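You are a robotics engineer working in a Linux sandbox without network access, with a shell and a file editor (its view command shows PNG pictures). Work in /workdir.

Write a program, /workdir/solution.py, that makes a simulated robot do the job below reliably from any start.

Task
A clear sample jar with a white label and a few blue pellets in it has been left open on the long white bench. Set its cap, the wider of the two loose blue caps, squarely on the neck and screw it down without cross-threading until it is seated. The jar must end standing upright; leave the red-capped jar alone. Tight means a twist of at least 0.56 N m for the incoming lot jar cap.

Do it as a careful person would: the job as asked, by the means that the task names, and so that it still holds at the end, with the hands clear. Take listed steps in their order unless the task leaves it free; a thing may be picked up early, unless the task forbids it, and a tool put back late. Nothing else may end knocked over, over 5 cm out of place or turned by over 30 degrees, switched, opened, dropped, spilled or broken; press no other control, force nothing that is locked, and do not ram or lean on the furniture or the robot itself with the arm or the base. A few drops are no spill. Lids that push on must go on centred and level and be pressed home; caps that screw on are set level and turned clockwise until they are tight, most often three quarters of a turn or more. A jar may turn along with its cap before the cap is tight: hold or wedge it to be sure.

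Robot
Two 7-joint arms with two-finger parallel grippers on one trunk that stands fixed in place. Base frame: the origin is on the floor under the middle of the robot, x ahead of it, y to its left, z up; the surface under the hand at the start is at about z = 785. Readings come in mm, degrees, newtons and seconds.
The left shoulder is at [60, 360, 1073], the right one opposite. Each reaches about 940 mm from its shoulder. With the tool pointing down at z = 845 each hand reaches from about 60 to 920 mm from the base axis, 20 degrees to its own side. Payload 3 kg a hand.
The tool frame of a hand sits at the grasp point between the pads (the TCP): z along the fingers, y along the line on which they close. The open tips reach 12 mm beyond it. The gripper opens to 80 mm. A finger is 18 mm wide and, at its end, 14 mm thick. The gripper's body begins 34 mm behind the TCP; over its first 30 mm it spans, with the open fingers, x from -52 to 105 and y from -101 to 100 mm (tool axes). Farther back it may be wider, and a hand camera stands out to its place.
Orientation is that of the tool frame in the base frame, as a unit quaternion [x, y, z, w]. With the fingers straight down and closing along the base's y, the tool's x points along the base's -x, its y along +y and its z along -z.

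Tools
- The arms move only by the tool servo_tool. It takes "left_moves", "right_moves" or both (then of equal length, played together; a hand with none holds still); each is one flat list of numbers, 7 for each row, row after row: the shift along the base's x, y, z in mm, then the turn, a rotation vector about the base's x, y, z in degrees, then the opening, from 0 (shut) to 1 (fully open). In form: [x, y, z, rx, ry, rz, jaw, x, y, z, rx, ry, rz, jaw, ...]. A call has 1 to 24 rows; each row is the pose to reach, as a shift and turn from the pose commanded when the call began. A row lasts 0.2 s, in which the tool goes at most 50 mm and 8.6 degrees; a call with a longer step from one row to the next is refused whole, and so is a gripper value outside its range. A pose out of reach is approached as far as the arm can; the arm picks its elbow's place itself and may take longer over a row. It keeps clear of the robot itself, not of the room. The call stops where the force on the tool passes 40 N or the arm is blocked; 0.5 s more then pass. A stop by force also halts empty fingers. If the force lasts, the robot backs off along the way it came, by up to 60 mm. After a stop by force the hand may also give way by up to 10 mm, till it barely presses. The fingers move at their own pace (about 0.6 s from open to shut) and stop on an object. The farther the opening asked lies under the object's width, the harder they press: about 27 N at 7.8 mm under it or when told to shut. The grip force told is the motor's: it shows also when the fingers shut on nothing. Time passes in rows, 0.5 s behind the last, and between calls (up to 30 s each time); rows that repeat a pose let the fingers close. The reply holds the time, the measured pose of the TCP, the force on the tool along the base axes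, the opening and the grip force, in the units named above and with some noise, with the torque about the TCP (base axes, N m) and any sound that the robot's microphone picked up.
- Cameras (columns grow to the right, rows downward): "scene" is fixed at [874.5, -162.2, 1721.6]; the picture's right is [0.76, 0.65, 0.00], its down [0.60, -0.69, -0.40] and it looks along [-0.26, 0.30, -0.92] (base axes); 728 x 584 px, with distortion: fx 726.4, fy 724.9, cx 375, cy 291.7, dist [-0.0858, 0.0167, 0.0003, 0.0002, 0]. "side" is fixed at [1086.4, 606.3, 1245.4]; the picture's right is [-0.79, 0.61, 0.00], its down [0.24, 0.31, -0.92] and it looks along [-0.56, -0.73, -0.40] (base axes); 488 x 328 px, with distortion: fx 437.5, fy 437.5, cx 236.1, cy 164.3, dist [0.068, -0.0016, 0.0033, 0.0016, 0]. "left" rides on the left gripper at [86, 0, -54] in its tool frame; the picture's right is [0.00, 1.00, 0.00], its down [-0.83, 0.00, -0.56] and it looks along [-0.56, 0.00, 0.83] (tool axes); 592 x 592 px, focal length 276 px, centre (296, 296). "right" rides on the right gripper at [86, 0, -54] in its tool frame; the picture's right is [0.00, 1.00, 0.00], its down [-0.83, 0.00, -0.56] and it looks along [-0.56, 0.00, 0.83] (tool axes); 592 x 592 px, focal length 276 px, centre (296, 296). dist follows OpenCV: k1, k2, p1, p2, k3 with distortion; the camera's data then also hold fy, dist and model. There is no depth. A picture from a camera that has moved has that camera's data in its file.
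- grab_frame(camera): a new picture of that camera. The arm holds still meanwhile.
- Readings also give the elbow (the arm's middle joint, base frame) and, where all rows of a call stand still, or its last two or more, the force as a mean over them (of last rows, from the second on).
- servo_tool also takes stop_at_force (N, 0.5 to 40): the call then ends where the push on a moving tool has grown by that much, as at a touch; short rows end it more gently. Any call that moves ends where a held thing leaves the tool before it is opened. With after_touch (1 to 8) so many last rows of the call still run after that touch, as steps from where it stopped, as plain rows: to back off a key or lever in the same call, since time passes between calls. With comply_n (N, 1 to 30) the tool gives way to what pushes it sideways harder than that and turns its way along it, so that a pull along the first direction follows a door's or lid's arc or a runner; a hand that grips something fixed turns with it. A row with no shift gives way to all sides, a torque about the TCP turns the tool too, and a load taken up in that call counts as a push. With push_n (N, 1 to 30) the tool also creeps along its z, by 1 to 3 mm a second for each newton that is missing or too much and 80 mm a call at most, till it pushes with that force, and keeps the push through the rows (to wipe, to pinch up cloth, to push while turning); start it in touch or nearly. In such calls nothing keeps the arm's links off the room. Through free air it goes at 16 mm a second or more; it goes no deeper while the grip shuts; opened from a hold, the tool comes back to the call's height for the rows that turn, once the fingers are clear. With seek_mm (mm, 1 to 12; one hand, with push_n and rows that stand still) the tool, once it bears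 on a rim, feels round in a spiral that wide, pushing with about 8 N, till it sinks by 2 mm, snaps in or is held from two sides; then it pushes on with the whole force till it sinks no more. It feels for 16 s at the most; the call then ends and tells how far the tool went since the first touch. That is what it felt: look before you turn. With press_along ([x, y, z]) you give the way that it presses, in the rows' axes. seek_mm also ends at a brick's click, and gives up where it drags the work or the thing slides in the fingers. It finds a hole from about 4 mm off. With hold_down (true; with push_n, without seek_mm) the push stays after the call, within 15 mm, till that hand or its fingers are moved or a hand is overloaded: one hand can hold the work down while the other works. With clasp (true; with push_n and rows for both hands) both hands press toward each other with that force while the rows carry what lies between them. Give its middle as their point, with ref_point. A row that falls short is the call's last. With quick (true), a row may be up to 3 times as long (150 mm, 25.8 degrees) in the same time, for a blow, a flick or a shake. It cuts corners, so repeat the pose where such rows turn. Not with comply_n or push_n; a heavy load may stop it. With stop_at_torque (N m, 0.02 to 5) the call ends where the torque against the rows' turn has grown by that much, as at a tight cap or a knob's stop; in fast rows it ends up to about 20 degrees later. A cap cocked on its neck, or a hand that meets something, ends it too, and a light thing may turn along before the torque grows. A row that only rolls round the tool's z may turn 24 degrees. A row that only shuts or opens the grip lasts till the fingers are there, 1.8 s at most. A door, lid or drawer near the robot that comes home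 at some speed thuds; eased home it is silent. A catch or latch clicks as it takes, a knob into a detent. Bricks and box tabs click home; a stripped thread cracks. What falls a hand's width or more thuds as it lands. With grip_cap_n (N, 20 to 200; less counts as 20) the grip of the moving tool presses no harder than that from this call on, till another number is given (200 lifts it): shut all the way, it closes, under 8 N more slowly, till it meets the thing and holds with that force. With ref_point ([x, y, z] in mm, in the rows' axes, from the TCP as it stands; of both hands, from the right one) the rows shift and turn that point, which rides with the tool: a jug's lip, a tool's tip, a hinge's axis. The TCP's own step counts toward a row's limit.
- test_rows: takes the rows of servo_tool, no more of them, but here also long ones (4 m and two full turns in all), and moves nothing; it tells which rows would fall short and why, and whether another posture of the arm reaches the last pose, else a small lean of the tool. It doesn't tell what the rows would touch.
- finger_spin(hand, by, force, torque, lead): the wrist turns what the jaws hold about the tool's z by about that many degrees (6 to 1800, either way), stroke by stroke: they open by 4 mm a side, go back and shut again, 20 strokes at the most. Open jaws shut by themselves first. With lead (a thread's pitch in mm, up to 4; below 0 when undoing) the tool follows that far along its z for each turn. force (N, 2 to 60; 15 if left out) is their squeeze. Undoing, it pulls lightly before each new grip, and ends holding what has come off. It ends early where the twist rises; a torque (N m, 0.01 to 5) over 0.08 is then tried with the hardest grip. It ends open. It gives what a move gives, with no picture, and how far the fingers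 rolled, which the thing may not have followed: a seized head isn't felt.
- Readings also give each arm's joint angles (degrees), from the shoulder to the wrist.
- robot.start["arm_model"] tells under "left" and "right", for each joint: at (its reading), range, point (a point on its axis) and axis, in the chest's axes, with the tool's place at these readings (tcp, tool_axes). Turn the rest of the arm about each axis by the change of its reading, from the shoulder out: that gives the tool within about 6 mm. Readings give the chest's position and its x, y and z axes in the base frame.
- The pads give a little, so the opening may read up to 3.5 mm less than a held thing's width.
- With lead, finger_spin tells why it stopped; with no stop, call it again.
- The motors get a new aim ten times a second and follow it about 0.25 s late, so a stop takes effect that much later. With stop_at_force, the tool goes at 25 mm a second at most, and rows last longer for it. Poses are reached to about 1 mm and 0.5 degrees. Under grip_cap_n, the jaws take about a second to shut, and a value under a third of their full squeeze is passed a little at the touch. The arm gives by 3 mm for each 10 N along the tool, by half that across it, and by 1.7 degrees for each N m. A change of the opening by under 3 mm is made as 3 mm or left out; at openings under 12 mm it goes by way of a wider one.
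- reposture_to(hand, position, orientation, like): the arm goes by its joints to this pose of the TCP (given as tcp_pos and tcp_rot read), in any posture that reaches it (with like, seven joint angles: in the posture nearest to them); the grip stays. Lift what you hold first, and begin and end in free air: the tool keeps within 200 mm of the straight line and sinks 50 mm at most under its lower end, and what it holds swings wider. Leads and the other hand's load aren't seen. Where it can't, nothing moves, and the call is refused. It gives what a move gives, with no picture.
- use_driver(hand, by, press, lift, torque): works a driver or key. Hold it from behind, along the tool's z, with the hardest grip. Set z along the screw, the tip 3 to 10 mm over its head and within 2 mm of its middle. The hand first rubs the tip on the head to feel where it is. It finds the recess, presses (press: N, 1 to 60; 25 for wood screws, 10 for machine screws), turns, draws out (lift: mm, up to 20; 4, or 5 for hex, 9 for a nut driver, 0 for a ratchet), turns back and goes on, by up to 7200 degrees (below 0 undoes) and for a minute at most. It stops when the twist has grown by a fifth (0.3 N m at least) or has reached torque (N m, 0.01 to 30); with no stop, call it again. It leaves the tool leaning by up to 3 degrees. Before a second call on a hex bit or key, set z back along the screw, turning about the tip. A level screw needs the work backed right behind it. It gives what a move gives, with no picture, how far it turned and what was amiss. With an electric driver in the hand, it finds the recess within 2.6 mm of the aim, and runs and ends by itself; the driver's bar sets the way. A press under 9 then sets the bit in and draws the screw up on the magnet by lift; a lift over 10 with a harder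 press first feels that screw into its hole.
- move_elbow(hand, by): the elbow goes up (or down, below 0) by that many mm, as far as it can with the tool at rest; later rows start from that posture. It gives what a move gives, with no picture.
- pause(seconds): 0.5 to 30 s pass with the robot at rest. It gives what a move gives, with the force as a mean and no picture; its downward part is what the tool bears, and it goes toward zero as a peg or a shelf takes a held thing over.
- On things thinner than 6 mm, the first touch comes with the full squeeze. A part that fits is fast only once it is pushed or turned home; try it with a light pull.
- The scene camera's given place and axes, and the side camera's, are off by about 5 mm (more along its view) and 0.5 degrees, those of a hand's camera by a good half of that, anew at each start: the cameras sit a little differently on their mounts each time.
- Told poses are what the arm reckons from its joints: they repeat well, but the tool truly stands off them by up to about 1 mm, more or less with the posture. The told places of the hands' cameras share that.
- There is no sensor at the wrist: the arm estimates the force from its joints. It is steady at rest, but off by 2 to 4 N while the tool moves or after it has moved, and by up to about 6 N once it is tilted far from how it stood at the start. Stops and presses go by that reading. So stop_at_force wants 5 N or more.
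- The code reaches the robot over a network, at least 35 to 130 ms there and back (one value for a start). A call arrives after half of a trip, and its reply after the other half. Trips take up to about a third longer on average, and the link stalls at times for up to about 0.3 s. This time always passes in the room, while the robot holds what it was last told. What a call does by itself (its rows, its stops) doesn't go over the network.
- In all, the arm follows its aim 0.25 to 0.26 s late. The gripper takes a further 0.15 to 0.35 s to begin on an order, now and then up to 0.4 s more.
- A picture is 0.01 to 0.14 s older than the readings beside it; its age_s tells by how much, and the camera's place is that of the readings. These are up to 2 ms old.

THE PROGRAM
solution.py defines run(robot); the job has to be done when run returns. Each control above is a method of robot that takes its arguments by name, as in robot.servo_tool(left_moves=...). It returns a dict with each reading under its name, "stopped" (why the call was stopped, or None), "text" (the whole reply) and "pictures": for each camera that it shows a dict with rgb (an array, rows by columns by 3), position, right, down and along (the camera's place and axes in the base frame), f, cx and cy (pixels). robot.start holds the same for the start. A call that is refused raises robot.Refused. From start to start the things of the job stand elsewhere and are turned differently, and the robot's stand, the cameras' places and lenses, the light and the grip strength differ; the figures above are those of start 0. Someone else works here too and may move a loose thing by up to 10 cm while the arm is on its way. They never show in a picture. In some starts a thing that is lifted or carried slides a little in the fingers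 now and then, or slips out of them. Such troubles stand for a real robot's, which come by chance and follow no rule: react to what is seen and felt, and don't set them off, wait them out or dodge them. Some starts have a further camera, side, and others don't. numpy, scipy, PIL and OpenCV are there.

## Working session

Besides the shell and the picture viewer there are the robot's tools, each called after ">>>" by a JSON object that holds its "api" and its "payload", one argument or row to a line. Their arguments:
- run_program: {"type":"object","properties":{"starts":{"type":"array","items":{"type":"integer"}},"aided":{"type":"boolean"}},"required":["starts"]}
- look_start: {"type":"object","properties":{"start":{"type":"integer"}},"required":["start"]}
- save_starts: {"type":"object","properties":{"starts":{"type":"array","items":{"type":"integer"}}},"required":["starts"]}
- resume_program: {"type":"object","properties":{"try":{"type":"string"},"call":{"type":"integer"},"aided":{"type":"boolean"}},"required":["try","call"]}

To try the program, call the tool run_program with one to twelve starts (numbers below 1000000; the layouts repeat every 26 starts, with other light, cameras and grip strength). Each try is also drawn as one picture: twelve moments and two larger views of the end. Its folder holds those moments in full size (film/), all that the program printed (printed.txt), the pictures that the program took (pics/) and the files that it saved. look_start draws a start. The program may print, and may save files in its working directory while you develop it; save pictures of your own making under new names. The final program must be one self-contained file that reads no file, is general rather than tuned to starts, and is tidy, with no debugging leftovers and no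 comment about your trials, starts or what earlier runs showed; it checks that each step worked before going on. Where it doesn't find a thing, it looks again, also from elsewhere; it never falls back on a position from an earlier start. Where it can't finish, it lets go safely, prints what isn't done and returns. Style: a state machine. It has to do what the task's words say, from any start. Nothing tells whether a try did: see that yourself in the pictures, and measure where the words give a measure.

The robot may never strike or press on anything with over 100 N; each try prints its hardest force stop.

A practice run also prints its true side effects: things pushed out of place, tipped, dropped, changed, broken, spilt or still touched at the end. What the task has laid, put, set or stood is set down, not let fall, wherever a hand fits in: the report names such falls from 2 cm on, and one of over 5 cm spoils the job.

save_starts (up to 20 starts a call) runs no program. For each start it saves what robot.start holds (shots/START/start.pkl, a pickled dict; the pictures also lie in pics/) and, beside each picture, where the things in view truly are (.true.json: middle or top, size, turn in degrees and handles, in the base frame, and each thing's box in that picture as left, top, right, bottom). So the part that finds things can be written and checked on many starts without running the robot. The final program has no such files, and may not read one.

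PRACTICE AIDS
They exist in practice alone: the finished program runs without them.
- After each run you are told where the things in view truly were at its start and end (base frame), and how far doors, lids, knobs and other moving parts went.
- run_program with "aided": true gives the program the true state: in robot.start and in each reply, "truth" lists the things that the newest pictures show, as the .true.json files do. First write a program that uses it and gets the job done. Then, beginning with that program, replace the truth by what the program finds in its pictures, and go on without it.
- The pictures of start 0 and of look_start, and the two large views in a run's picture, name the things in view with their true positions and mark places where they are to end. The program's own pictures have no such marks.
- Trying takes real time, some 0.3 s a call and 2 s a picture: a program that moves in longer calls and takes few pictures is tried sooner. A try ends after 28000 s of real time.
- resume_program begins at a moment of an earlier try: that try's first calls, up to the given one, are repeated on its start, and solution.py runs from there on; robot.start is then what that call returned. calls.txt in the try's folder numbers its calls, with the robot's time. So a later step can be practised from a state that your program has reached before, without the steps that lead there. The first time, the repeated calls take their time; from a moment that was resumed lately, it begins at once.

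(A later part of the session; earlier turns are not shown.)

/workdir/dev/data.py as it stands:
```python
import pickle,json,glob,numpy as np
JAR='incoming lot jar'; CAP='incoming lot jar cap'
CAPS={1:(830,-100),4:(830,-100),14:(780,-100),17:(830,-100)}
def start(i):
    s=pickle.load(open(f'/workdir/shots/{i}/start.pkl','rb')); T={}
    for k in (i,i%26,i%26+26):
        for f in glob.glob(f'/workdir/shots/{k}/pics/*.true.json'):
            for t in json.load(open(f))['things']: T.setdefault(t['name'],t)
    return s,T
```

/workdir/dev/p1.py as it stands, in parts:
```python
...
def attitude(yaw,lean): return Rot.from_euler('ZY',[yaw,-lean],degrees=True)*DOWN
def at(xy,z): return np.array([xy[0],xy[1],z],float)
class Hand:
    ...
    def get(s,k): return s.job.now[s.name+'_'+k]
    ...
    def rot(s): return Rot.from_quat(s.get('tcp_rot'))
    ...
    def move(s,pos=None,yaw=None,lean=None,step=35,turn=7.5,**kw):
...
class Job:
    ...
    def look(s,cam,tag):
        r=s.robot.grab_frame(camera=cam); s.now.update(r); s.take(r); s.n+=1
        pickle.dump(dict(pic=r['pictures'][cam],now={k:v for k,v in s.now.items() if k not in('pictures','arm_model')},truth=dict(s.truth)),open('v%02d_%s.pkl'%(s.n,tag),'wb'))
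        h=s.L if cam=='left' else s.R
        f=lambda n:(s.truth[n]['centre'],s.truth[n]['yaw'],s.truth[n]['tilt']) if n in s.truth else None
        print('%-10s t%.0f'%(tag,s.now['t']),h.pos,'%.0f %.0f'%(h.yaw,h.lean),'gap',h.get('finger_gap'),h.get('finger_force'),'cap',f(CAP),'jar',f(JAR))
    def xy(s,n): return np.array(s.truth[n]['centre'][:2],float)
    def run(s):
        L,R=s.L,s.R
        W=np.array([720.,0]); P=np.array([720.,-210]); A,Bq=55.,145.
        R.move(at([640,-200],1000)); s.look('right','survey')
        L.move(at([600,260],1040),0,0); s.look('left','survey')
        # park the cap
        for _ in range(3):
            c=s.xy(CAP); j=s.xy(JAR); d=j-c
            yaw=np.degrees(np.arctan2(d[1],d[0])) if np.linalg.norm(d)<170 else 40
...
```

```bash
cd /workdir; for r in 006 007; do echo == $r; cut -c1-260 runs/${r}_start11/printed.txt | tail -40; done; python - <<'E'
import sys; sys.path.insert(0,'dev')
from data import *
for i in range(26):
    s,T=start(i); j=T[JAR]['centre']; c=T[CAP]['centre'] if CAP in T else list(CAPS[i])
    print(i,'jar',j[:2],T[JAR]['yaw'],'cap',c[:2],'d',np.round(np.hypot(j[0]-c[0],j[1]-c[1])),'rL',round(np.hypot(j[0]-60,j[1]-360)),'rR',round(np.hypot(c[0]-60,c[1]+360)),len(s['pictures']),s['left_tcp_pos'],s['right_tcp_pos'],s['pictures']['left']['f'])
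print({k:(v if k!='rgb' else v.shape) for k,v in s['pictures']['left'].items()})
print([k for k in s])
E
```

```text
== 006
unload t 49.6 right [725.    9.4 866.9] rot [   0.94   -0.27 -110.11] F [2.1, -1.0, 16.3] T [0.38, -0.43, -0.02] gap 55.2 31.9 stop None q [59.6, 65.3, -51.8, 67.0, 50.1, 68.5, 118.9]
open t 51.8 right [725.7   9.6 867.1] rot [   0.94   -0.13 -110.11] F [-1.9, -2.7, 1.2] T [0.31, -0.31, -0.05] gap 80.0 0.1 stop None q [59.4, 65.3, -51.7, 66.7, 49.9, 68.6, 119.0]
([726.0, 9.0, 866.0], -130.0, 0) ([726.0, 9.0, 827.0], -118.0, 0)
ready t 60.0 right [764.9 -57.7 959. ] rot [ 41.43 -23.87 114.32] F [-1.7, -0.5, 2.3] T [-0.01, -0.4, -0.02] gap 80.0 0.2 stop None q [19.4, 62.0, -14.0, 42.3, 49.6, 92.4, -114.0]
yaw t 63.0 left [ 476.6  349.4 1049.7] rot [-0.13  0.13 90.32] F [-0.7, 2.2, 2.4] T [-0.08, -0.09, 0.18] gap 80.0 0.1 stop None q [-9.8, -21.6, 10.7, 144.3, 4.9, 57.1, 87.8]
high t 65.6 left [704.   89.  936.8] rot [-67.35  51.59  87.43] F [1.6, 2.4, 0.2] T [-0.15, 0.17, -0.21] gap 80.0 0.1 stop None q [-2.7, 34.1, 16.5, 106.5, 94.3, 55.0, 40.3]
pre t 66.7 left [704.7  89.1 857.1] rot [-67.66  51.34  87.75] F [1.7, 2.4, 1.0] T [-0.27, 0.23, -0.23] gap 80.0 0.1 stop None q [-2.4, 43.9, 16.1, 102.7, 96.4, 54.7, 33.1]
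in t 70.6 left [724.1  15.  834.1] rot [-67.31  51.81  88.11] F [2.8, 2.9, 1.1] T [-0.34, 0.14, -0.42] gap 80.0 0.1 stop None q [3.9, 52.3, 17.9, 91.5, 98.1, 48.9, 35.1]
shut t 72.8 left [724.2  15.2 834.4] rot [-67.31  51.81  88.11] F [2.7, 3.0, 1.1] T [-0.33, 0.12, -0.42] gap 53.6 31.5 stop None q [3.9, 52.2, 18.0, 91.6, 98.1, 48.9, 35.0]
([726.0, 10.0, 866.0], -130.0, 0) ([726.0, 10.0, 828.0], -118.0, 0)
every row is in reach
in t 78.3 right [726.8   8.5 869.9] rot [ 41.56 -23.73 114.14] F [-2.8, -1.3, 1.1] T [0.24, -0.46, -0.11] gap 80.0 0.0 stop None q [27.8, 61.1, -14.3, 56.9, 53.0, 79.3, -118.4]
shut t 80.9 right [727.3   8.4 869.9] rot [ 41.26 -24.   114.23] F [-3.2, -2.1, 1.4] T [0.06, -0.41, -0.25] gap 55.2 32.4 stop None q [27.9, 60.9, -14.3, 57.3, 52.9, 78.8, -118.7]
([727.0, 10.0, 866.0], -130.0, 0) ([727.0, 10.0, 828.0], -118.0, 0)
== 007
0 [727.3   8.6 870. ] az 119.8 -74.9 FR [-3.4, -2.3, 1.3] TR [0.07, -0.4, -0.25] FL [1.2, 3.8, 2.5] TL [-0.31, 0.06, -0.22] ([726.0, 10.0, 866.0], -130.0, 0) (-118.0, 0) []
1 [726.6   7.8 870. ] az 117.6 -75.6 FR [-0.8, -2.1, 1.3] TR [0.09, -0.39, 0.23] FL [0.1, 4.0, 0.8] TL [-0.48, -0.04, -0.76] ([726.0, 9.0, 866.0], -132.0, 0) (-119.0, 0) []
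2 [726.6   8.  870.3] az 114.9 -75.7 FR [-1.4, -1.3, 2.5] TR [-0.1, -0.59, 0.22] FL [0.3, 4.7, 1.8] TL [-0.49, 0.05, -0.85] ([726.0, 10.0, 867.0], -135.0, 0) (-119.0, 0) []
3 [726.5   7.6 870.2] az 111.9 -75.9 FR [-0.9, -2.1, 2.1] TR [0.11, -0.42, 0.33] FL [0.7, 3.8, 2.7] TL [-0.24, 0.18, -0.88] ([726.0, 9.0, 867.0], -138.0, 0) (-119.0, 0) []
4 [726.4   7.8 870.4] az 109.3 -76.1 FR [-0.8, -3.6, 0.7] TR [0.22, -0.36, 0.45] FL [0.5, 3.0, 3.5] TL [-0.17, 0.18, -0.94] ([726.0, 9.0, 867.0], -141.0, 0) (-120.0, 0) []
5 [726.    7.9 870. ] az 106.3 -76.4 FR [-0.6, -2.8, 1.4] TR [0.17, -0.36, 0.62] FL [0.0, 3.4, 2.4] TL [-0.15, 0.17, -1.02] ([725.0, 9.0, 866.0], -144.0, 0) (-120.0, 0) []
6 [726.3   7.9 870. ] az 103.4 -76.3 FR [-1.9, -2.8, 0.5] TR [0.18, -0.4, 0.73] FL [1.0, 4.0, 2.1] TL [-0.18, 0.25, -1.3] ([726.0, 10.0, 866.0], -146.0, 0) (-121.0, 0) []
7 [725.8   7.8 870. ] az 100.8 -76.5 FR [-1.4, -0.3, 1.5] TR [0.0, -0.41, 0.7] FL [-0.2, 2.4, 2.9] TL [-0.29, 0.02, -1.47] ([725.0, 10.0, 866.0], -149.0, 0) (-122.0, 0) []
8 [726.    7.8 870.2] az 97.7 -76.7 FR [-1.5, 0.0, 1.6] TR [-0.07, -0.3, 0.9] FL [2.6, 1.8, 4.0] TL [-0.26, 0.1, -1.53] ([726.0, 9.0, 867.0], -152.0, 0) (-122.0, 0) []
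9 [725.6   7.9 869.9] az 94.9 -76.6 FR [0.0, -0.5, 1.8] TR [-0.1, -0.25, 0.9] FL [0.1, 1.2, 3.9] TL [-0.18, 0.07, -1.35] ([725.0, 10.0, 866.0], -155.0, 0) (-122.0, 0) []
10 [725.8   7.5 870.2] az 91.8 -76.7 FR [-1.6, -0.4, 1.1] TR [-0.04, -0.19, 0.9] FL [1.5, 0.7, 3.3] TL [-0.24, 0.11, -1.26] ([726.0, 9.0, 866.0], -158.0, 0) (-123.0, 0) []
11 [726.    7.3 870.4] az 89.1 -76.5 FR [-3.0, -3.1, 1.2] TR [-0.03, -0.26, 0.7] FL [1.0, 2.4, 4.7] TL [-0.17, 0.16, -1.18] ([726.0, 10.0, 867.0], -157.0, 1) (-123.0, 0) []
12 [725.7   7.8 870.8] az 86.0 -76.6 FR [-3.2, -1.2, 0.9] TR [0.07, -0.22, 0.86] FL [1.5, 1.5, 4.8] TL [-0.26, 0.03, -1.21] ([726.0, 9.0, 867.0], -158.0, 0) (-123.0, 0) []
13 [725.7   6.9 870.6] az 82.9 -76.4 FR [-2.3, -2.8, 1.5] TR [0.02, -0.21, 0.72] FL [2.4, 4.0, 4.7] TL [-0.14, 0.19, -1.16] ([726.0, 10.0, 867.0], -157.0, 1) (-122.0, 1) []
14 [725.6   7.5 870.5] az 80.1 -76.8 FR [-3.7, -3.1, 1.8] TR [-0.08, -0.03, 1.08] FL [4.0, 4.5, 3.8] TL [-0.24, 0.09, -1.41] ([726.0, 11.0, 867.0], -160.0, 0) (-125.0, 0) []
15 [725.4   7.  870.4] az 76.6 -76.3 FR [-3.2, -3.5, 1.9] TR [-0.06, -0.03, 0.81] FL [4.5, 5.4, 3.6] TL [-0.33, 0.19, -1.25] ([726.0, 12.0, 866.0], -160.0, 0) (-125.0, 0) []
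16 [725.    6.3 870.5] az 73.4 -76.1 FR [-3.6, -3.4, 1.0] TR [-0.12, -0.09, 0.6] FL [6.6, 7.2, 3.0] TL [-0.52, 0.19, -1.28] ([727.0, 12.0, 866.0], -160.0, 1) (-125.0, 1) []
t: 109.9
left_tcp_pos: [724.8, 16.4, 834.6]
left_tcp_rot: [0.626, -0.487, 0.478, 0.377]
left_wrist_force: [6.6, 7.2, 3.0]
left_mean force: [6.23, 7.12, 3.06]
left_ft_torque: [-0.52, 0.19, -1.28]
left_finger_gap: 53.9
left_finger_force: 32.1
left_joint angles: [3.8, 52.5, 17.6, 91.0, 96.4, 50.0, 36.1]
left_elbow: [356.0, 315.0, 1202.9]
right_tcp_pos: [725.0, 6.3, 870.5]
right_tcp_rot: [-0.561, 0.754, 0.204, 0.273]
right_wrist_force: [-3.6, -3.4, 1.0]
right_mean force: [-3.54, -3.43, 1.05]
right_ft_torque: [-0.12, -0.09, 0.6]
right_finger_gap: 54.6
right_finger_force: 30.2
right_joint angles: [38.4, 44.9, -15.5, 89.7, 73.5, 38.7, -100.9]
right_elbow: [292.1, -203.9, 1241.1]
right joints allow a turn about the tool's z of: [220.0, -110.0]
chest position: [-0.1, -0.0, 1073.1]
chest axes: [[1.0, 0.0, 0.0], [0.0, 1.0, 0.0], [0.0, 0.0, 1.0]]
0 jar [877.0, 130.0] -132.0 cap [780.0, -100.0] d 250.0 rL 849 rR 766 4 [533.9, 204.5, 1117.8] [627.3, -221.1, 1075.2] 276.1
1 jar [902.0, 94.0] -41.0 cap [830.0, -100.0] d 207.0 rL 883 rR 813 4 [468.1, 274.0, 1152.3] [564.4, -223.6, 1149.5] 276.1
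2 jar [785.0, 131.0] -176.0 cap [780.0, -100.0] d 231.0 rL 760 rR 766 4 [536.5, 326.1, 1151.8] [649.2, -205.7, 1149.7] 276.1
3 jar [747.0, 135.0] -47.0 cap [730.0, -100.0] d 236.0 rL 723 rR 719 4 [468.1, 244.2, 1090.8] [580.7, -223.1, 1140.8] 276.1
4 jar [824.0, 27.0] 55.0 cap [830, -100] d 127.0 rL 833 rR 813 4 [472.8, 230.5, 1057.6] [502.2, -267.7, 1123.6] 276.1
5 jar [828.0, 88.0] -137.0 cap [780.0, -100.0] d 194.0 rL 815 rR 766 4 [470.6, 266.6, 1121.8] [637.4, -219.0, 1138.9] 276.1
6 jar [875.0, 131.0] 117.0 cap [780.0, -100.0] d 250.0 rL 847 rR 766 4 [482.9, 204.9, 1071.3] [500.5, -212.6, 1059.3] 276.1
7 jar [804.0, 25.0] 60.0 cap [780.0, -150.0] d 177.0 rL 816 rR 750 4 [662.6, 198.1, 1101.6] [607.0, -305.2, 1049.6] 276.1
8 jar [781.0, 4.0] -122.0 cap [730.0, -150.0] d 162.0 rL 804 rR 702 4 [608.6, 277.1, 1100.4] [593.2, -254.8, 1056.9] 276.1
9 jar [841.0, 126.0] 89.0 cap [780.0, -100.0] d 234.0 rL 815 rR 766 4 [549.5, 208.0, 1058.3] [625.7, -217.1, 1059.5] 276.1
10 jar [851.0, 21.0] -94.0 cap [780.0, -150.0] d 185.0 rL 861 rR 750 4 [497.0, 169.6, 1117.3] [552.9, -212.4, 1069.8] 276.1
11 jar [722.0, 7.0] 35.0 cap [730.0, -100.0] d 107.0 rL 750 rR 719 4 [476.8, 199.1, 1127.9] [586.8, -278.1, 1080.2] 276.1
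12 jar [876.0, 61.0] -30.0 cap [780.0, -150.0] d 232.0 rL 869 rR 750 4 [504.6, 158.3, 1146.5] [566.7, -191.8, 1063.9] 276.1
13 jar [772.0, 127.0] 123.0 cap [780.0, -50.0] d 177.0 rL 749 rR 784 4 [481.7, 204.5, 1130.0] [624.5, -221.1, 1105.3] 276.1
14 jar [839.0, 161.0] -108.0 cap [780, -100] d 268.0 rL 804 rR 766 4 [569.1, 295.4, 1109.8] [484.7, -184.9, 1144.7] 276.1
15 jar [819.0, 32.0] 77.0 cap [780.0, -150.0] d 186.0 rL 827 rR 750 4 [602.8, 245.1, 1056.7] [498.9, -270.1, 1116.0] 276.1
16 jar [827.0, 83.0] 79.0 cap [830.0, -100.0] d 183.0 rL 815 rR 813 4 [575.9, 299.6, 1070.0] [593.4, -175.8, 1048.7] 276.1
17 jar [822.0, 21.0] -170.0 cap [830, -100] d 121.0 rL 834 rR 813 4 [549.0, 215.7, 1097.3] [456.0, -264.0, 1147.8] 276.1
18 jar [841.0, 102.0] -112.0 cap [780.0, -50.0] d 164.0 rL 823 rR 784 4 [469.0, 219.5, 1117.5] [517.0, -242.0, 1073.2] 276.1
19 jar [796.0, 74.0] 55.0 cap [730.0, -150.0] d 234.0 rL 790 rR 702 4 [562.7, 202.4, 1093.6] [558.6, -176.9, 1064.3] 276.1
20 jar [832.0, -60.0] 84.0 cap [780.0, -150.0] d 104.0 rL 879 rR 750 4 [561.9, 110.3, 1147.6] [528.2, -292.1, 1093.2] 276.1
21 jar [808.0, 42.0] -158.0 cap [730.0, -150.0] d 207.0 rL 813 rR 702 4 [481.4, 208.3, 1093.9] [570.0, -249.5, 1060.8] 276.1
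22 jar [920.0, 107.0] -50.0 cap [830.0, -100.0] d 226.0 rL 896 rR 813 4 [536.8, 315.8, 1097.8] [574.3, -196.3, 1119.5] 276.1
23 jar [823.0, 27.0] 92.0 cap [730.0, -100.0] d 157.0 rL 833 rR 719 4 [615.6, 213.5, 1125.2] [488.0, -270.5, 1094.8] 276.1
24 jar [760.0, 102.0] 42.0 cap [730.0, -100.0] d 204.0 rL 746 rR 719 4 [613.0, 295.4, 1084.0] [517.5, -213.6, 1050.3] 276.1
25 jar [806.0, 148.0] -118.0 cap [780.0, -100.0] d 249.0 rL 776 rR 766 4 [536.2, 221.5, 1133.7] [586.8, -229.7, 1085.4] 276.1
{'position': array([ 450.7,  221.8, 1187.3]), 'right': array([-2.e-04,  1.e+00, -0.e+00]), 'down': array([8.268e-01, 2.000e-04, 5.626e-01]), 'along': array([ 5.626e-01,  1.000e-04, -8.268e-01]), 'f': 276.1, 'cx': 296.0, 'cy': 296.0, 'age_s': 0.016, 'rgb': (592, 592, 3)}
['stopped', 'text', 't', 'left_tcp_pos', 'left_tcp_rot', 'left_wrist_force', 'left_ft_torque', 'left_finger_gap', 'left_finger_force', 'left_joint angles', 'left_elbow', 'right_tcp_pos', 'right_tcp_rot', 'right_wrist_force', 'right_ft_torque', 'right_finger_gap', 'right_finger_force', 'right_joint angles', 'right_elbow', 'chest position', 'chest axes', 'pictures', 'arm_model']
```

```bash
cd /workdir; cat > dev/per.py <<'E'
import cv2, numpy as np
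from scipy.optimize import least_squares
from scipy.ndimage import map_coordinates
BENCH=785.
class View:
    def __init__(s,picture,shift=0.):
        s.origin=np.array(picture['position'],float)+shift
        s.axes=np.array([picture[k] for k in('right','down','along')],float)
        s.K=np.array([[picture['f'],0,picture['cx']],[0,picture.get('fy',picture['f']),picture['cy']],[0,0,1.]])
        s.dist=np.array(picture.get('dist',np.zeros(5)),float)
        rgb=cv2.GaussianBlur(picture['rgb'].astype(np.float32)/255,(0,0),1.0)
        px=rgb[::4,::4].reshape(-1,3); lum=px.mean(1)
        white=np.median(px[(lum>=np.percentile(lum,50))&(lum<=np.percentile(lum,90))],axis=0)
        s.white=white
        r,g,b=np.log(rgb/white+.08).transpose(2,0,1)
        s.light=(r+g+b)/3
        s.blue=np.minimum(b-r,2.2*(b-g))
        s.bg=b-g; s.gr=g-r
    def pixels(s,P):
        P=np.asarray(P,float); q=(P-s.origin)@s.axes.T
        z=np.maximum(q[...,2],1e-3); u=q[...,0]/z; v=q[...,1]/z
        k1,k2,p1,p2,k3=s.dist; r2=np.minimum(u*u+v*v,4); g=1+k1*r2+k2*r2**2+k3*r2**3
        u,v=u*g+2*p1*u*v+p2*(r2+2*u*u),v*g+p1*(r2+2*v*v)+2*p2*u*v
        return np.stack([s.K[0,2]+s.K[0,0]*u,s.K[1,2]+s.K[1,1]*v],-1)
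    def on_plane(s,uv,z):
        n=cv2.undistortPoints(np.asarray(uv,float).reshape(-1,1,2),s.K,s.dist).reshape(-1,2)
        d=np.c_[n,np.ones(len(n))]@s.axes
        return s.origin[:2]+d[:,:2]*((z-s.origin[2])/np.minimum(d[:,2:],-1e-3))
def blobs(view,level):
    m=cv2.morphologyEx((view.blue>level).astype(np.uint8),cv2.MORPH_OPEN,np.ones((3,3),np.uint8))
    m=cv2.morphologyEx(m,cv2.MORPH_CLOSE,np.ones((3,3),np.uint8))
    return [c[:,0].astype(float) for c in cv2.findContours(m,cv2.RETR_EXTERNAL,cv2.CHAIN_APPROX_NONE)[0] if cv2.contourArea(c)>40]
def fit_disc(view,outline,z0,z1):
    outline=outline[::max(1,len(outline)//120)]
    a=view.on_plane(outline,z0); b=view.on_plane(outline,z1); d=b-a
    def res(p):
        t=np.clip(((p[:2]-a)*d).sum(1)/((d*d).sum(1)+1e-9),0,1)
        return np.linalg.norm(a+d*t[:,None]-p[:2],axis=1)-p[2]
    m=(a+b)/2; c=m.mean(0)
    f=least_squares(res,[*c,np.linalg.norm(m-c,axis=1).mean()],loss='cauchy',f_scale=1.,max_nfev=40)
    return f.x[:2],f.x[2],np.mean(np.abs(f.fun)<1.8)
E
cat > dev/t1.py <<'E'
import sys; sys.path.insert(0,'/workdir/dev')
from data import *; from per import *
np.set_printoptions(precision=1,suppress=True)
for cam in ['scene','right','left']:
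  print(cam)
  for i in range(40):
    s,T=start(i); j=np.array(T[JAR]['centre'][:2]); c=np.array(T[CAP]['centre'][:2] if CAP in T else CAPS[i%26])
    v=View(s['pictures'][cam]); out=''
    for o in blobs(v,.3):
        xy,r,q=fit_disc(v,o,785,800)
        m=np.zeros(v.blue.shape,np.uint8); cv2.fillPoly(m,[o.astype(np.int32)],1); m=cv2.erode(m,np.ones((5,5)))>0
        if not m.any(): continue
        tag='CAP' if np.linalg.norm(xy-c)<25 else 'JAR' if np.linalg.norm(xy-j)<35 else None
        if tag or (r>17 and r<35 and q>.7): out+=' | %s %s r%.1f q%.2f b%.2f s%.2f'%(tag,xy-(c if tag!='JAR' else j),r,q,np.median(v.blue[m]),v.light[m].std())
    print(i,out)
E
python dev/t1.py
```

```text
scene
0  | CAP [-4.6 -2.4] r25.8 q1.00 b0.43 s0.03 | JAR [-5.2  5. ] r16.1 q0.55 b0.61 s0.10
1  | JAR [-7.1  2.8] r18.7 q0.61 b0.67 s0.13 | CAP [-5.9  3.4] r25.4 q1.00 b0.42 s0.03 | None [ 144.3 -405.9] r17.3 q0.77 b0.88 s0.12
2  | CAP [-7.2 -1.4] r26.2 q1.00 b0.53 s0.04 | JAR [-9.2  2.4] r18.8 q0.61 b0.63 s0.14
3  | JAR [11.2  2.4] r21.2 q0.74 b0.68 s0.15 | CAP [13.6 -2.1] r26.4 q1.00 b0.49 s0.04
4  | JAR [-5.1 -3. ] r23.7 q1.00 b0.67 s0.13 | CAP [-3.7 -3.9] r25.9 q1.00 b0.45 s0.02
5  | JAR [ 5.8 -6.6] r19.7 q0.70 b0.67 s0.14 | CAP [ 0.8 -6.9] r26.0 q1.00 b0.57 s0.03
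6  | CAP [1.6 4.1] r25.5 q1.00 b0.37 s0.02 | JAR [ 1.2 11.1] r16.8 q0.47 b0.61 s0.13
7  | JAR [-4.4  0.1] r17.9 q0.53 b0.71 s0.16 | CAP [-0.2 -3.6] r25.7 q1.00 b0.37 s0.03
8  | CAP [ 10.1 -18.8] r26.1 q1.00 b0.40 s0.05 | JAR [  6.5 -10.5] r18.0 q0.52 b0.65 s0.18
9  | JAR [18.4  6.8] r15.5 q0.54 b0.67 s0.12 | CAP [8.3 1.1] r26.8 q1.00 b0.65 s0.03
10  | JAR [-6.9 -0.1] r23.0 q1.00 b0.63 s0.20 | CAP [-4.7 -0.5] r25.3 q1.00 b0.38 s0.02
11  | CAP [2.8 8.1] r25.7 q0.99 b0.36 s0.03 | JAR [-3.4 14.2] r17.1 q0.49 b0.68 s0.16
12  | CAP [ 1.8 -5.7] r26.3 q1.00 b0.47 s0.02 | JAR [ 3.4 17.3] r16.5 q0.45 b0.66 s0.14
13  | CAP [-9.2 -6.6] r26.5 q1.00 b0.46 s0.02 | JAR [-10.   0.] r19.0 q0.54 b0.66 s0.12
14  | CAP [-1.5  4.2] r26.2 q1.00 b0.46 s0.02 | JAR [ 2.2 13. ] r17.8 q0.54 b0.65 s0.15
15  | CAP [15.7  2.6] r25.7 q1.00 b0.67 s0.02 | JAR [23.1  2.5] r14.3 q0.51 b0.62 s0.08
16  | CAP [3.3 5.6] r26.0 q1.00 b0.44 s0.02 | JAR [0.3 7.9] r21.1 q0.75 b0.68 s0.13
17  | JAR [-10.   -0.3] r22.5 q0.98 b0.64 s0.14 | None [ 141.9 -449.1] r17.3 q0.78 b0.86 s0.04 | None [ -8.  -50.2] r25.3 q1.00 b0.42 s0.02
18  | CAP [-2.5  4.9] r26.5 q1.00 b0.49 s0.03 | JAR [-2.3 10.8] r17.2 q0.45 b0.69 s0.15
19  | JAR [ 4.7 -0.4] r15.7 q0.44 b0.65 s0.09 | CAP [-0.  -0.4] r26.0 q1.00 b0.65 s0.03
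20  | JAR [-6.9 -5.3] r23.4 q1.00 b0.65 s0.13 | CAP [-5.1 -4.9] r25.5 q1.00 b0.42 s0.02
21  | CAP [-2.7  5.1] r26.4 q1.00 b0.63 s0.03 | JAR [ 5.6 12. ] r12.7 q0.47 b0.68 s0.10
22  | JAR [4.  5.6] r21.6 q0.92 b0.67 s0.18 | CAP [1.9 3.4] r25.6 q1.00 b0.41 s0.02
23  | JAR [-1.8  3.6] r20.4 q0.67 b0.71 s0.13 | CAP [6.  0.7] r21.8 q0.55 b0.31 s0.03
24  | JAR [ 9.5 -1.6] r14.2 q0.47 b0.71 s0.10 | CAP [-2.2  2.6] r26.1 q0.98 b0.65 s0.03
25  | JAR [-2.8  9.7] r17.0 q0.46 b0.66 s0.16 | CAP [2.6 4.1] r25.4 q1.00 b0.38 s0.02
26  | CAP [8.7 2.4] r25.8 q1.00 b0.62 s0.02 | None [ 158.5 -399.8] r17.4 q0.86 b0.92 s0.02 | JAR [18.3  7.6] r14.9 q0.43 b0.75 s0.09
27  | JAR [ 3.4 -0.5] r18.7 q0.60 b0.70 s0.19 | CAP [ 3.  -7.1] r25.7 q1.00 b0.43 s0.03
28  | JAR [-9.  -1.6] r16.7 q0.38 b0.64 s0.17 | CAP [-1.7 -4.5] r24.5 q0.93 b0.34 s0.03
29  | CAP [-9.  10.9] r26.4 q1.00 b0.44 s0.04 | JAR [-9.4 22.7] r17.2 q0.41 b0.72 s0.19
30  | CAP [-0.9  0.2] r25.9 q1.00 b0.46 s0.02 | JAR [-1.1  1.6] r21.7 q0.77 b0.64 s0.13
31  | JAR [-0.3 -7. ] r19.4 q0.64 b0.62 s0.13 | CAP [ 5.5 -8.1] r25.3 q1.00 b0.39 s0.03
32  | JAR [-3.2 11.1] r18.0 q0.47 b0.66 s0.14 | CAP [1.  1.3] r25.8 q1.00 b0.42 s0.05
33  | JAR [ 8.  -9.1] r16.2 q0.47 b0.68 s0.11 | CAP [ -0.7 -11.1] r26.2 q1.00 b0.61 s0.02
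34  | JAR [2.4 6.1] r23.1 q0.98 b0.68 s0.19 | CAP [2.3 5.2] r26.1 q1.00 b0.42 s0.02
35  | None [ 149.2 -404.2] r17.5 q0.79 b0.92 s0.02 | JAR [-0.9 -3.8] r18.8 q0.60 b0.69 s0.13 | CAP [-1.  -6.8] r26.0 q1.00 b0.49 s0.02
36  | CAP [-3.1 -2.5] r26.1 q1.00 b0.67 s0.02 | JAR [3.4 3. ] r12.3 q0.46 b0.68 s0.09
37  | JAR [3.5 9.3] r21.0 q0.80 b0.67 s0.16 | CAP [ 8.1 10.4] r25.8 q1.00 b0.44 s0.03
38  | JAR [-8.3  4.2] r18.7 q0.62 b0.66 s0.19 | CAP [-2.2 -1.7] r24.1 q0.81 b0.32 s0.03
39  | JAR [0.8 6.5] r19.4 q0.60 b0.66 s0.14 | CAP [6.1 8.3] r25.8 q1.00 b0.46 s0.02
right
0  | CAP [2.  3.5] r25.2 q0.94 b0.72 s0.03
1  | CAP [-3.  -0.1] r23.4 q0.82 b0.77 s0.02
2  | CAP [-0.4  2.6] r26.1 q0.99 b0.71 s0.03
3  | CAP [2.1 4.8] r25.6 q0.97 b0.71 s0.02
4  | JAR [-8.6  4.6] r10.3 q0.59 b0.35 s0.02 | CAP [-1.9 -0.6] r24.0 q0.81 b0.73 s0.03
5  | CAP [-1.6  2.5] r24.8 q0.94 b0.71 s0.02
6  | CAP [-1.2  6.9] r24.3 q0.83 b0.69 s0.04
7  | JAR [-7.6 15.8] r2.9 q0.96 b0.39 s0.01 | CAP [5.5 3.2] r25.5 q0.99 b0.71 s0.04
8  | CAP [0.4 0.4] r25.3 q0.98 b0.71 s0.04
9  | JAR [-26. -10.] r6.8 q0.47 b0.35 s0.01 | CAP [-4.7  0.8] r25.7 q1.00 b0.71 s0.03
10  | CAP [-0.3 -5.1] r24.9 q0.94 b0.71 s0.06
11  | JAR [-15.    0.6] r4.2 q0.83 b0.37 s0.04 | CAP [-1.7 -0.6] r25.3 q0.97 b0.70 s0.03
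12  | CAP [1.1 2.5] r24.6 q0.98 b0.71 s0.03
13  | JAR [-6.4 -6.8] r11.2 q0.36 b0.34 s0.04 | CAP [-2.  -2.2] r25.1 q0.96 b0.71 s0.03
14  | CAP [-4.8 -1.7] r23.2 q0.88 b0.71 s0.02
15  | JAR [ 1.6 10.4] r9.8 q0.58 b0.34 s0.03 | CAP [5.8 3.5] r24.4 q0.89 b0.65 s0.02
16  | JAR [-6.7  7.3] r12.2 q0.55 b0.36 s0.03 | CAP [0.6 3.2] r24.4 q0.91 b0.70 s0.04
17  | None [  5.5 -51.9] r23.2 q0.78 b0.78 s0.02 | JAR [0.9 1.1] r12.4 q0.52 b0.35 s0.00
18  | None [ 156.9 -403.9] r17.6 q0.74 b0.87 s0.08 | CAP [-0.5 -0.4] r25.0 q0.91 b0.75 s0.08
19  | JAR [-15.7   5.3] r10.0 q0.56 b0.38 s0.04 | CAP [-5.4  2.6] r25.5 q0.99 b0.67 s0.04
20  | JAR [-3.2 -0.1] r11.7 q0.54 b0.35 s0.03 | CAP [ 1.2 -2.1] r24.6 q0.92 b0.69 s0.03
21  | JAR [-19.7 -11.7] r8.1 q0.56 b0.36 s0.02 | CAP [ 0.7 -2.9] r25.5 q1.00 b0.74 s0.03
22  | CAP [0.4 4. ] r25.7 q0.99 b0.75 s0.03
23  | JAR [-1.7 -1.8] r13.4 q0.54 b0.36 s0.05 | CAP [ 2.6 -2. ] r24.7 q0.92 b0.77 s0.05
24  | JAR [-7.3  6.9] r8.9 q0.59 b0.36 s0.03 | CAP [2.6 0.9] r24.8 q0.95 b0.72 s0.04
25  | CAP [-4.7 -2.1] r24.2 q0.97 b0.71 s0.03
26  | CAP [-5.3  0.4] r25.9 q0.98 b0.75 s0.04
27  | CAP [ 1.  -2.3] r23.6 q0.90 b0.72 s0.04
28  | JAR [-9.7  0.8] r4.5 q0.71 b0.36 s0.02 | CAP [ 3.2 -2.3] r25.4 q1.00 b0.71 s0.04
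29  | CAP [-3.1 -1.1] r25.4 q0.98 b0.72 s0.03
30  | JAR [-9.6 -2.9] r10.5 q0.63 b0.34 s0.03 | CAP [-2.2 -4.1] r23.3 q0.84 b0.73 s0.02
31  | CAP [-5.1 -1.9] r24.9 q0.96 b0.67 s0.02
32  | CAP [-6.4  1.7] r24.8 q0.95 b0.73 s0.03
33  | JAR [-10.8   5.6] r11.4 q0.52 b0.38 s0.02 | CAP [-2.4  2.4] r25.0 q0.97 b0.73 s0.05
34  | CAP [3.6 0. ] r24.9 q0.90 b0.74 s0.04
35  | JAR [-2.3 -5.4] r13.0 q0.53 b0.37 s0.04 | CAP [ 0.6 -2.5] r24.1 q0.90 b0.75 s0.02
36  | CAP [-7.4 -2.7] r24.3 q0.96 b0.73 s0.03
37  | JAR [-6.5  5.9] r4.8 q0.53 b0.33 s0.01 | CAP [3.3 2.2] r25.4 q0.98 b0.70 s0.02
38  | CAP [-3.7 -1. ] r24.1 q0.91 b0.70 s0.04
39  | CAP [-4.6  4.1] r25.2 q0.94 b0.68 s0.03
left
0  | CAP [-2.   3.6] r23.3 q0.76 b0.71 s0.03
1  | JAR [6.5 7.8] r6.7 q0.78 b0.37 s0.04 | CAP [0.3 0.1] r24.3 q0.81 b0.74 s0.07
2  | CAP [-8.9  0.8] r23.4 q0.77 b0.70 s0.05
3  | CAP [0.6 6.2] r24.3 q0.82 b0.71 s0.08
4  | CAP [-3.6 -5. ] r22.3 q0.76 b0.72 s0.09
5  | CAP [-3.7  7.6] r23.4 q0.80 b0.71 s0.05
6  | CAP [-3.  -2.9] r24.4 q0.82 b0.71 s0.08
7  | CAP [0.4 0.4] r25.8 q0.98 b0.73 s0.09
8  | CAP [ 0.9 -6. ] r24.4 q0.71 b0.69 s0.08
9  | CAP [-7.2  7.4] r24.2 q0.88 b0.72 s0.08
10  | CAP [2.  0.3] r23.5 q0.84 b0.72 s0.07
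11  | CAP [-2.  -5.8] r24.3 q0.86 b0.70 s0.04 | JAR [-14.7   2.7] r11.1 q0.64 b0.38 s0.06
12  | CAP [-1.7  0.4] r24.5 q0.86 b0.71 s0.05
13  | CAP [-6.3 -4. ] r24.2 q0.84 b0.73 s0.04
14  | CAP [-4.5  2.5] r24.5 q0.91 b0.72 s0.08
15  | CAP [-5.3  2.6] r24.0 q0.85 b0.67 s0.09
16  | JAR [-15.4   0.4] r9.6 q0.58 b0.35 s0.03 | CAP [-6.1  8. ] r23.4 q0.82 b0.69 s0.09
17  | None [  0.2 -51.9] r23.9 q0.83 b0.72 s0.08
18  | CAP [-3.1  0.6] r23.4 q0.78 b0.77 s0.05
19  | JAR [-11.5   4.3] r9.8 q0.72 b0.35 s0.03 | CAP [-7.  6.] r23.7 q0.83 b0.67 s0.05
20  | JAR [-9.1 -4.6] r8.9 q0.46 b0.34 s0.00 | CAP [-0.4 -4.8] r24.7 q0.91 b0.70 s0.04
21  | CAP [-1.6  0.3] r24.7 q0.83 b0.70 s0.09
22  | CAP [ 4.1 -6. ] r24.2 q0.80 b0.72 s0.08
23  | JAR [-10.5  -2.2] r6.0 q0.75 b0.37 s0.03 | CAP [-2. -5.] r25.3 q0.96 b0.72 s0.05
24  | JAR [-12.7   9.8] r9.4 q0.56 b0.33 s0.04 | CAP [1.  5.8] r24.6 q0.93 b0.74 s0.10
25  | CAP [-3.4  1.3] r24.2 q0.85 b0.74 s0.05
26  | CAP [-4.6 -0. ] r23.9 q0.79 b0.80 s0.06
27  | JAR [-0.8  6.6] r5.6 q0.61 b0.32 s0.01 | CAP [-1.  -6.9] r22.8 q0.59 b0.70 s0.07
28  | CAP [-3.3  2.4] r24.1 q0.85 b0.72 s0.08
29  | CAP [1.6 1.2] r22.9 q0.78 b0.72 s0.04
30  | JAR [-4.5  7.7] r11.9 q0.54 b0.34 s0.04 | CAP [-1.1  6.6] r23.3 q0.77 b0.71 s0.07
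31  | CAP [-0.6 -1. ] r24.1 q0.89 b0.67 s0.07
32  | CAP [ 0.8 11.4] r21.8 q0.64 b0.67 s0.10
33  | JAR [-10.1   3.7] r8.0 q0.68 b0.37 s0.03 | CAP [-2.5  1.2] r24.1 q0.90 b0.69 s0.05
34  | CAP [ 2. -0.] r24.7 q0.94 b0.73 s0.06
35  | CAP [-6.2  0.4] r23.7 q0.83 b0.73 s0.05
36  | CAP [-7.8  3.7] r22.7 q0.72 b0.74 s0.05
37  | JAR [-5.6 -4.8] r9.0 q0.49 b0.35 s0.03 | CAP [-1.3 -5.8] r24.8 q0.95 b0.72 s0.05
38  | CAP [-3.7  1.5] r24.0 q0.85 b0.70 s0.06
39  | CAP [-5.1 -1. ] r23.2 q0.71 b0.67 s0.10
```

```bash
cd /workdir; sed -i 's/17:(830,-100)/17:(830,-150)/' dev/data.py
python - <<'E'
src=open('/workdir/dev/p1.py').read()
head=src[:src.index('    def run(s):')]
body='''    def reach(s,h,pos,yaw,lean):
        row=np.r_[pos-h.pos,(attitude(yaw,lean)*h.rot.inv()).as_rotvec(degrees=True),1]
        r=s.robot.test_rows(**{h.name+'_moves':[float(v) for v in row]}); return r['text']
    def run(s):
        L,R=s.L,s.R
        s.look('scene','scene')
        for _ in range(3):
            j=s.xy(JAR); r=np.linalg.norm(j-[60,360]); yawL=float(np.interp(r,[780,880],[105,135]))
            z=attitude(yawL,-75).apply([0,0,1]); g=at(j,835)-5*z
            L.move(g-z*60+[0,0,100],yawL,-75,step=45,turn=8.2); s.look('left','jarhigh')
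            if np.linalg.norm(s.xy(JAR)-j)>5: print('MOVED'); continue
            for y in (95,105,115,125,135,145): print('   ',y,s.reach(L,at(j,835)-5*attitude(y,-75).apply([0,0,1]),y,-75)[:200].replace('\\n',' / '))
            L.move(g-z*70); s.look('left','jarpre')
            if np.linalg.norm(s.xy(JAR)-j)<5: break
            print('MOVED'); L.move(L.pos+[0,0,100])
        L.move(g-z*150); s.look('left','witness')
        for _ in range(3):
            c=s.xy(CAP) if CAP in s.truth else None
            if c is None: R.move(at([640,-200],1000)); s.look('right','survey'); continue
            j=s.xy(JAR); d=j-c
            yaw=np.degrees(np.arctan2(d[1],d[0])) if np.linalg.norm(d)<170 else 40
            lean=15 if np.linalg.norm(c-[60,-360])>765 or np.linalg.norm(d)<110 else 0
            R.move(at(c,925),yaw,lean,step=45); s.look('right','caphigh')
            if np.linalg.norm(s.xy(CAP)-c)>5 or np.linalg.norm(s.xy(JAR)-j)>5: print('MOVED'); continue
            R.move(at(c,840)); s.look('right','caplow'); s.look('left','witness2')
            if np.linalg.norm(s.xy(CAP)-c)<5: break
            print('MOVED'); R.move(at(c,925))
def run(robot): Job(robot).run()
'''
open('/workdir/dev/p2.py','w').write(head+body)
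E
cp dev/p2.py solution.py
```

```text
(no output)
```

>>> {"api": "run_program", "payload": {
  "starts": [1,4,7,9,12,15,20,22,27,29,34,36],
  "aided": true
}}

```text
start 1: the program ran to its end; ended at 11 s after 18 calls; force stops 0; side effects: none; picture: runs/013_start1/film.png
truly, at the start (base frame, mm): incoming lot jar middle [902.0, 94.0, 827.0], turned -41.0 degrees
truly, at the end (base frame, mm): incoming lot jar middle [902.0, 94.0, 827.0], turned -41.0 degrees; incoming lot jar cap middle [830.0, -100.0, 792.0], turned -90.0 degrees; gloss meter middle [1030.0, -120.0, 820.0], turned -90.0 degrees; gloss meter button middle [1030.0, -120.0, 859.0], slid to -0.0 (shut 0.0, open 4.0); colour meter power switch middle [1055.0, -233.0, 829.0], turned to -0.0 degrees (shut 0.0, open 24.0); test block middle [1075.0, 200.0, 791.0], turned 60.0 degrees; test block middle [1075.0, 140.0, 791.0], turned 78.0 degrees; sample cup middle [1120.0, -10.0, 821.0], turned -90.0 degrees; white reference tile middle [1130.0, -120.0, 789.0], turned -90.0 degrees; test block middle [1075.0, 80.0, 791.0], turned 96.0 degrees; retain jar cap middle [945.0, -435.0, 856.0], turned -90.0 degrees; retain jar middle [945.0, -435.0, 822.0], turned -90.0 degrees; colour meter start button middle [1056.0, -376.0, 830.0], slid to -0.0 (shut 0.0, open 4.0); test plaque middle [1160.0, 180.0, 787.0], turned -75.0 degrees; test plaque middle [1160.0, 100.0, 787.0], turned -75.0 degrees; colour meter middle [1160.0, -320.0, 843.0], turned -90.0 degrees
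truly, parts that move: gloss meter button slides from 0 (shut) to 4 (open) mm: -0 at the start, -0 to -0 on the way, -0 at the end; gauge top drawer slides from 0 (shut) to 410 (open) mm: 0 at the start, 0 to 0 on the way, 0 at the end; hardness tester knob slides from 0 (shut) to 28 (open) mm: -0 at the start, -0 to -0 on the way, -0 at the end; gauge third drawer slides from 0 (shut) to 410 (open) mm: 0 at the start, 0 to 0 on the way, 0 at the end; colour meter power switch turns from 0 (shut) to 24 (open) degrees: -0 at the start, -0 to -0 on the way, -0 at the end; colour meter start button slides from 0 (shut) to 4 (open) mm: -0 at the start, -0 to -0 on the way, -0 at the end
scene      t0 [ 564.4 -223.6 1149.5] 0 0 gap 80.0 0.1 cap None jar ([902.0, 94.0, 827.0], -41.0, 0)
jarhigh    t4 [857.8 139.5 951.7] 135 -75 gap 80.0 0.0 cap ([830.0, -100.0, 792.0], -90.0, 0) jar ([902.0, 94.0, 827.0], -41.0, 0)
    95 left hand would fall short: row 1 (row 1: the arm is stretched; short by 30.0 mm and 9.0 degrees; no clear posture reaches the last pose from here)
    105 left hand would fall short: row 1 (row 1: the arm is stretched; short by 14.0 mm and 3.0 degrees; no clear posture reaches the last pose from here)
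    115 every row is in reach
    125 every row is in reach
    135 every row is in reach
    145 every row is in reach
jarpre     t6 [851.5 144.2 854.9] 135 -75 gap 80.0 0.0 cap ([830.0, -100.0, 792.0], -90.0, 0) jar ([902.0, 94.0, 827.0], -41.0, 0)
witness    t7 [795.3 199.8 874.2] 135 -75 gap 80.0 0.0 cap ([830.0, -100.0, 792.0], -90.0, 0) jar ([902.0, 94.0, 827.0], -41.0, 0)
caphigh    t10 [ 829.4 -100.1  925.6] 40 15 gap 80.0 0.1 cap ([830.0, -100.0, 792.0], -90.0, 0) jar ([902.0, 94.0, 827.0], -41.0, 0)
caplow     t11 [830.7 -99.7 839.5] 40 15 gap 80.0 0.0 cap ([830.0, -100.0, 792.0], -90.0, 0) jar ([902.0, 94.0, 827.0], -41.0, 0)
witness2   t11 [795.2 199.8 874.7] 135 -75 gap 80.0 0.0 cap ([830.0, -100.0, 792.0], -90.0, 0) jar ([902.0, 94.0, 827.0], -41.0, 0)

start 4: the program ran to its end; ended at 14 s after 18 calls; force stops 0; side effects: none; picture: runs/013_start4/film.png
truly, at the start (base frame, mm): incoming lot jar middle [824.0, 27.0, 827.0], turned 55.0 degrees
truly, at the end (base frame, mm): incoming lot jar middle [824.0, 27.0, 827.0], turned 55.0 degrees; incoming lot jar cap middle [830.0, -100.0, 792.0], turned -90.0 degrees; gloss meter button middle [1030.0, -120.0, 859.0], slid to -0.0 (shut 0.0, open 4.0); gloss meter middle [1030.0, -120.0, 820.0], turned -90.0 degrees; colour meter power switch middle [1055.0, -233.0, 829.0], turned to -0.0 degrees (shut 0.0, open 24.0); sample cup middle [1120.0, -10.0, 821.0], turned -90.0 degrees; white reference tile middle [1130.0, -120.0, 789.0], turned -90.0 degrees; test block middle [1075.0, 80.0, 791.0], turned 96.0 degrees; test block middle [1075.0, 140.0, 791.0], turned 78.0 degrees; retain jar cap middle [945.0, -435.0, 856.0], turned -90.0 degrees; retain jar middle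 [945.0, -435.0, 822.0], turned -90.0 degrees; colour meter middle [1160.0, -320.0, 843.0], turned -90.0 degrees; test plaque middle [1160.0, 100.0, 787.0], turned -75.0 degrees; lab spatula middle [1250.0, -10.0, 791.0], turned -2.0 degrees; stepped colour chip middle [1230.0, -120.0, 787.0], turned -82.0 degrees; test plaque middle [1160.0, 180.0, 787.0], turned -75.0 degrees
truly, parts that move: gauge top drawer slides from 0 (shut) to 410 (open) mm: 0 at the start, 0 to 0 on the way, 0 at the end; gloss meter button slides from 0 (shut) to 4 (open) mm: -0 at the start, -0 to -0 on the way, -0 at the end; colour meter power switch turns from 0 (shut) to 24 (open) degrees: -0 at the start, -0 to -0 on the way, -0 at the end; gauge third drawer slides from 0 (shut) to 410 (open) mm: 0 at the start, 0 to 0 on the way, 0 at the end; colour meter start button slides from 0 (shut) to 4 (open) mm: -0 at the start, -0 to -0 on the way, -0 at the end; colour meter calibrate button slides from 0 (shut) to 4 (open) mm: -0 at the start, -0 to -0 on the way, -0 at the end
scene      t0 [ 502.2 -267.7 1123.6] 0 0 gap 80.0 0.0 cap None jar ([824.0, 27.0, 827.0], 55.0, 0)
jarhigh    t5 [791.7  81.2 952.2] 121 -75 gap 80.0 0.0 cap ([830.0, -100.0, 792.0], -90.0, 0) jar ([824.0, 27.0, 827.0], 55.0, 0)
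    95 every row is in reach
    105 every row is in reach
    115 every row is in reach
    125 every row is in reach
    135 every row is in reach
    145 every row is in reach
jarpre     t7 [786.8  88.7 854.2] 121 -75 gap 80.0 0.0 cap ([830.0, -100.0, 792.0], -90.0, 0) jar ([824.0, 27.0, 827.0], 55.0, 0)
witness    t8 [746.4 154.7 874.5] 121 -75 gap 80.0 0.1 cap ([830.0, -100.0, 792.0], -90.0, 0) jar ([824.0, 27.0, 827.0], 55.0, 0)
caphigh    t12 [829.9 -99.7 924.7] 93 15 gap 80.0 0.1 cap ([830.0, -100.0, 792.0], -90.0, 0) jar ([824.0, 27.0, 827.0], 55.0, 0)
caplow     t13 [829.8 -99.7 840.2] 93 15 gap 80.0 0.1 cap ([830.0, -100.0, 792.0], -90.0, 0) jar ([824.0, 27.0, 827.0], 55.0, 0)
witness2   t13 [746.3 154.7 874.6] 121 -75 gap 80.0 0.0 cap ([830.0, -100.0, 792.0], -90.0, 0) jar ([824.0, 27.0, 827.0], 55.0, 0)

start 7: the program ran to its end; ended at 12 s after 18 calls; force stops 0; side effects: none; picture: runs/013_start7/film.png
truly, at the start (base frame, mm): incoming lot jar middle [804.0, 25.0, 827.0], turned 60.0 degrees; incoming lot jar cap middle [780.0, -150.0, 792.0], turned -90.0 degrees; retain jar cap middle [895.0, -485.0, 856.0], turned -90.0 degrees; retain jar middle [895.0, -485.0, 822.0], turned -90.0 degrees; gloss meter button middle [980.0, -170.0, 859.0], slid to -0.0 (shut 0.0, open 4.0); hardness tester power switch middle [1080.0, 259.0, 974.0], turned to -0.0 degrees (shut 0.0, open 24.0)
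truly, at the end (base frame, mm): incoming lot jar middle [804.0, 25.0, 827.0], turned 60.0 degrees; incoming lot jar cap middle [780.0, -150.0, 792.0], turned -90.0 degrees; gloss meter middle [980.0, -170.0, 820.0], turned -90.0 degrees; gloss meter button middle [980.0, -170.0, 859.0], slid to -0.0 (shut 0.0, open 4.0); colour meter power switch middle [1005.0, -283.0, 829.0], turned to -0.0 degrees (shut 0.0, open 24.0); test block middle [1025.0, 150.0, 791.0], turned 60.0 degrees; sample cup middle [1070.0, -60.0, 821.0], turned -90.0 degrees; white reference tile middle [1080.0, -170.0, 789.0], turned -90.0 degrees; test block middle [1025.0, 90.0, 791.0], turned 78.0 degrees; test block middle [1025.0, 30.0, 791.0], turned 96.0 degrees; retain jar cap middle [895.0, -485.0, 856.0], turned -90.0 degrees; retain jar middle [895.0, -485.0, 822.0], turned -90.0 degrees; colour meter start button middle [1006.0, -426.0, 830.0], slid to -0.0 (shut 0.0, open 4.0); test plaque middle [1110.0, 130.0, 787.0], turned -75.0 degrees; colour meter middle [1110.0, -370.0, 843.0], turned -90.0 degrees; test plaque middle [1110.0, 50.0, 787.0], turned -75.0 degrees
truly, parts that move: gloss meter button slides from 0 (shut) to 4 (open) mm: -0 at the start, -0 to -0 on the way, -0 at the end; hardness tester power switch turns from 0 (shut) to 24 (open) degrees: -0 at the start, -0 to -0 on the way, -0 at the end; gauge top drawer slides from 0 (shut) to 410 (open) mm: 0 at the start, 0 to 0 on the way, 0 at the end; hardness tester knob slides from 0 (shut) to 28 (open) mm: -0 at the start, -0 to -0 on the way, -0 at the end; gauge third drawer slides from 0 (shut) to 410 (open) mm: 0 at the start, 0 to 0 on the way, 0 at the end; colour meter power switch turns from 0 (shut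) to 24 (open) degrees: -0 at the start, -0 to -0 on the way, -0 at the end; colour meter start button slides from 0 (shut) to 4 (open) mm: -0 at the start, -0 to -0 on the way, -0 at the end
scene      t0 [ 607.  -305.2 1049.6] 0 0 gap 80.0 0.0 cap ([780.0, -150.0, 792.0], -90.0, 0) jar ([804.0, 25.0, 827.0], 60.0, 0)
jarhigh    t4 [776.1  82.  951.7] 116 -75 gap 80.0 0.1 cap ([780.0, -150.0, 792.0], -90.0, 0) jar ([804.0, 25.0, 827.0], 60.0, 0)
    95 every row is in reach
    105 every row is in reach
    115 every row is in reach
    125 every row is in reach
    135 every row is in reach
    145 every row is in reach
jarpre     t7 [773.2  89.4 854.3] 116 -75 gap 80.0 0.0 cap ([780.0, -150.0, 792.0], -90.0, 0) jar ([804.0, 25.0, 827.0], 60.0, 0)
witness    t8 [738.9 159.4 875.1] 116 -75 gap 80.0 0.0 cap ([780.0, -150.0, 792.0], -90.0, 0) jar ([804.0, 25.0, 827.0], 60.0, 0)
caphigh    t10 [ 780.2 -149.1  926.6] 40 -0 gap 80.0 0.0 cap ([780.0, -150.0, 792.0], -90.0, 0) jar ([804.0, 25.0, 827.0], 60.0, 0)
caplow     t12 [ 779.7 -150.9  838.4] 40 -0 gap 80.0 0.0 cap ([780.0, -150.0, 792.0], -90.0, 0) jar ([804.0, 25.0, 827.0], 60.0, 0)
witness2   t12 [739.3 160.3 875.1] 116 -75 gap 80.0 0.0 cap ([780.0, -150.0, 792.0], -90.0, 0) jar ([804.0, 25.0, 827.0], 60.0, 0)

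start 9: the program ran to its end; ended at 12 s after 18 calls; force stops 0; side effects: none; picture: runs/013_start9/film.png
truly, at the start (base frame, mm): incoming lot jar middle [841.0, 126.0, 827.0], turned 89.0 degrees; incoming lot jar cap middle [780.0, -100.0, 792.0], turned -90.0 degrees; retain jar cap middle [895.0, -435.0, 856.0], turned -90.0 degrees; gloss meter button middle [980.0, -120.0, 859.0], slid to -0.0 (shut 0.0, open 4.0); retain jar middle [895.0, -435.0, 822.0], turned -90.0 degrees; gloss meter middle [980.0, -120.0, 820.0], turned -90.0 degrees; colour meter power switch middle [1005.0, -233.0, 829.0], turned to -0.0 degrees (shut 0.0, open 24.0)
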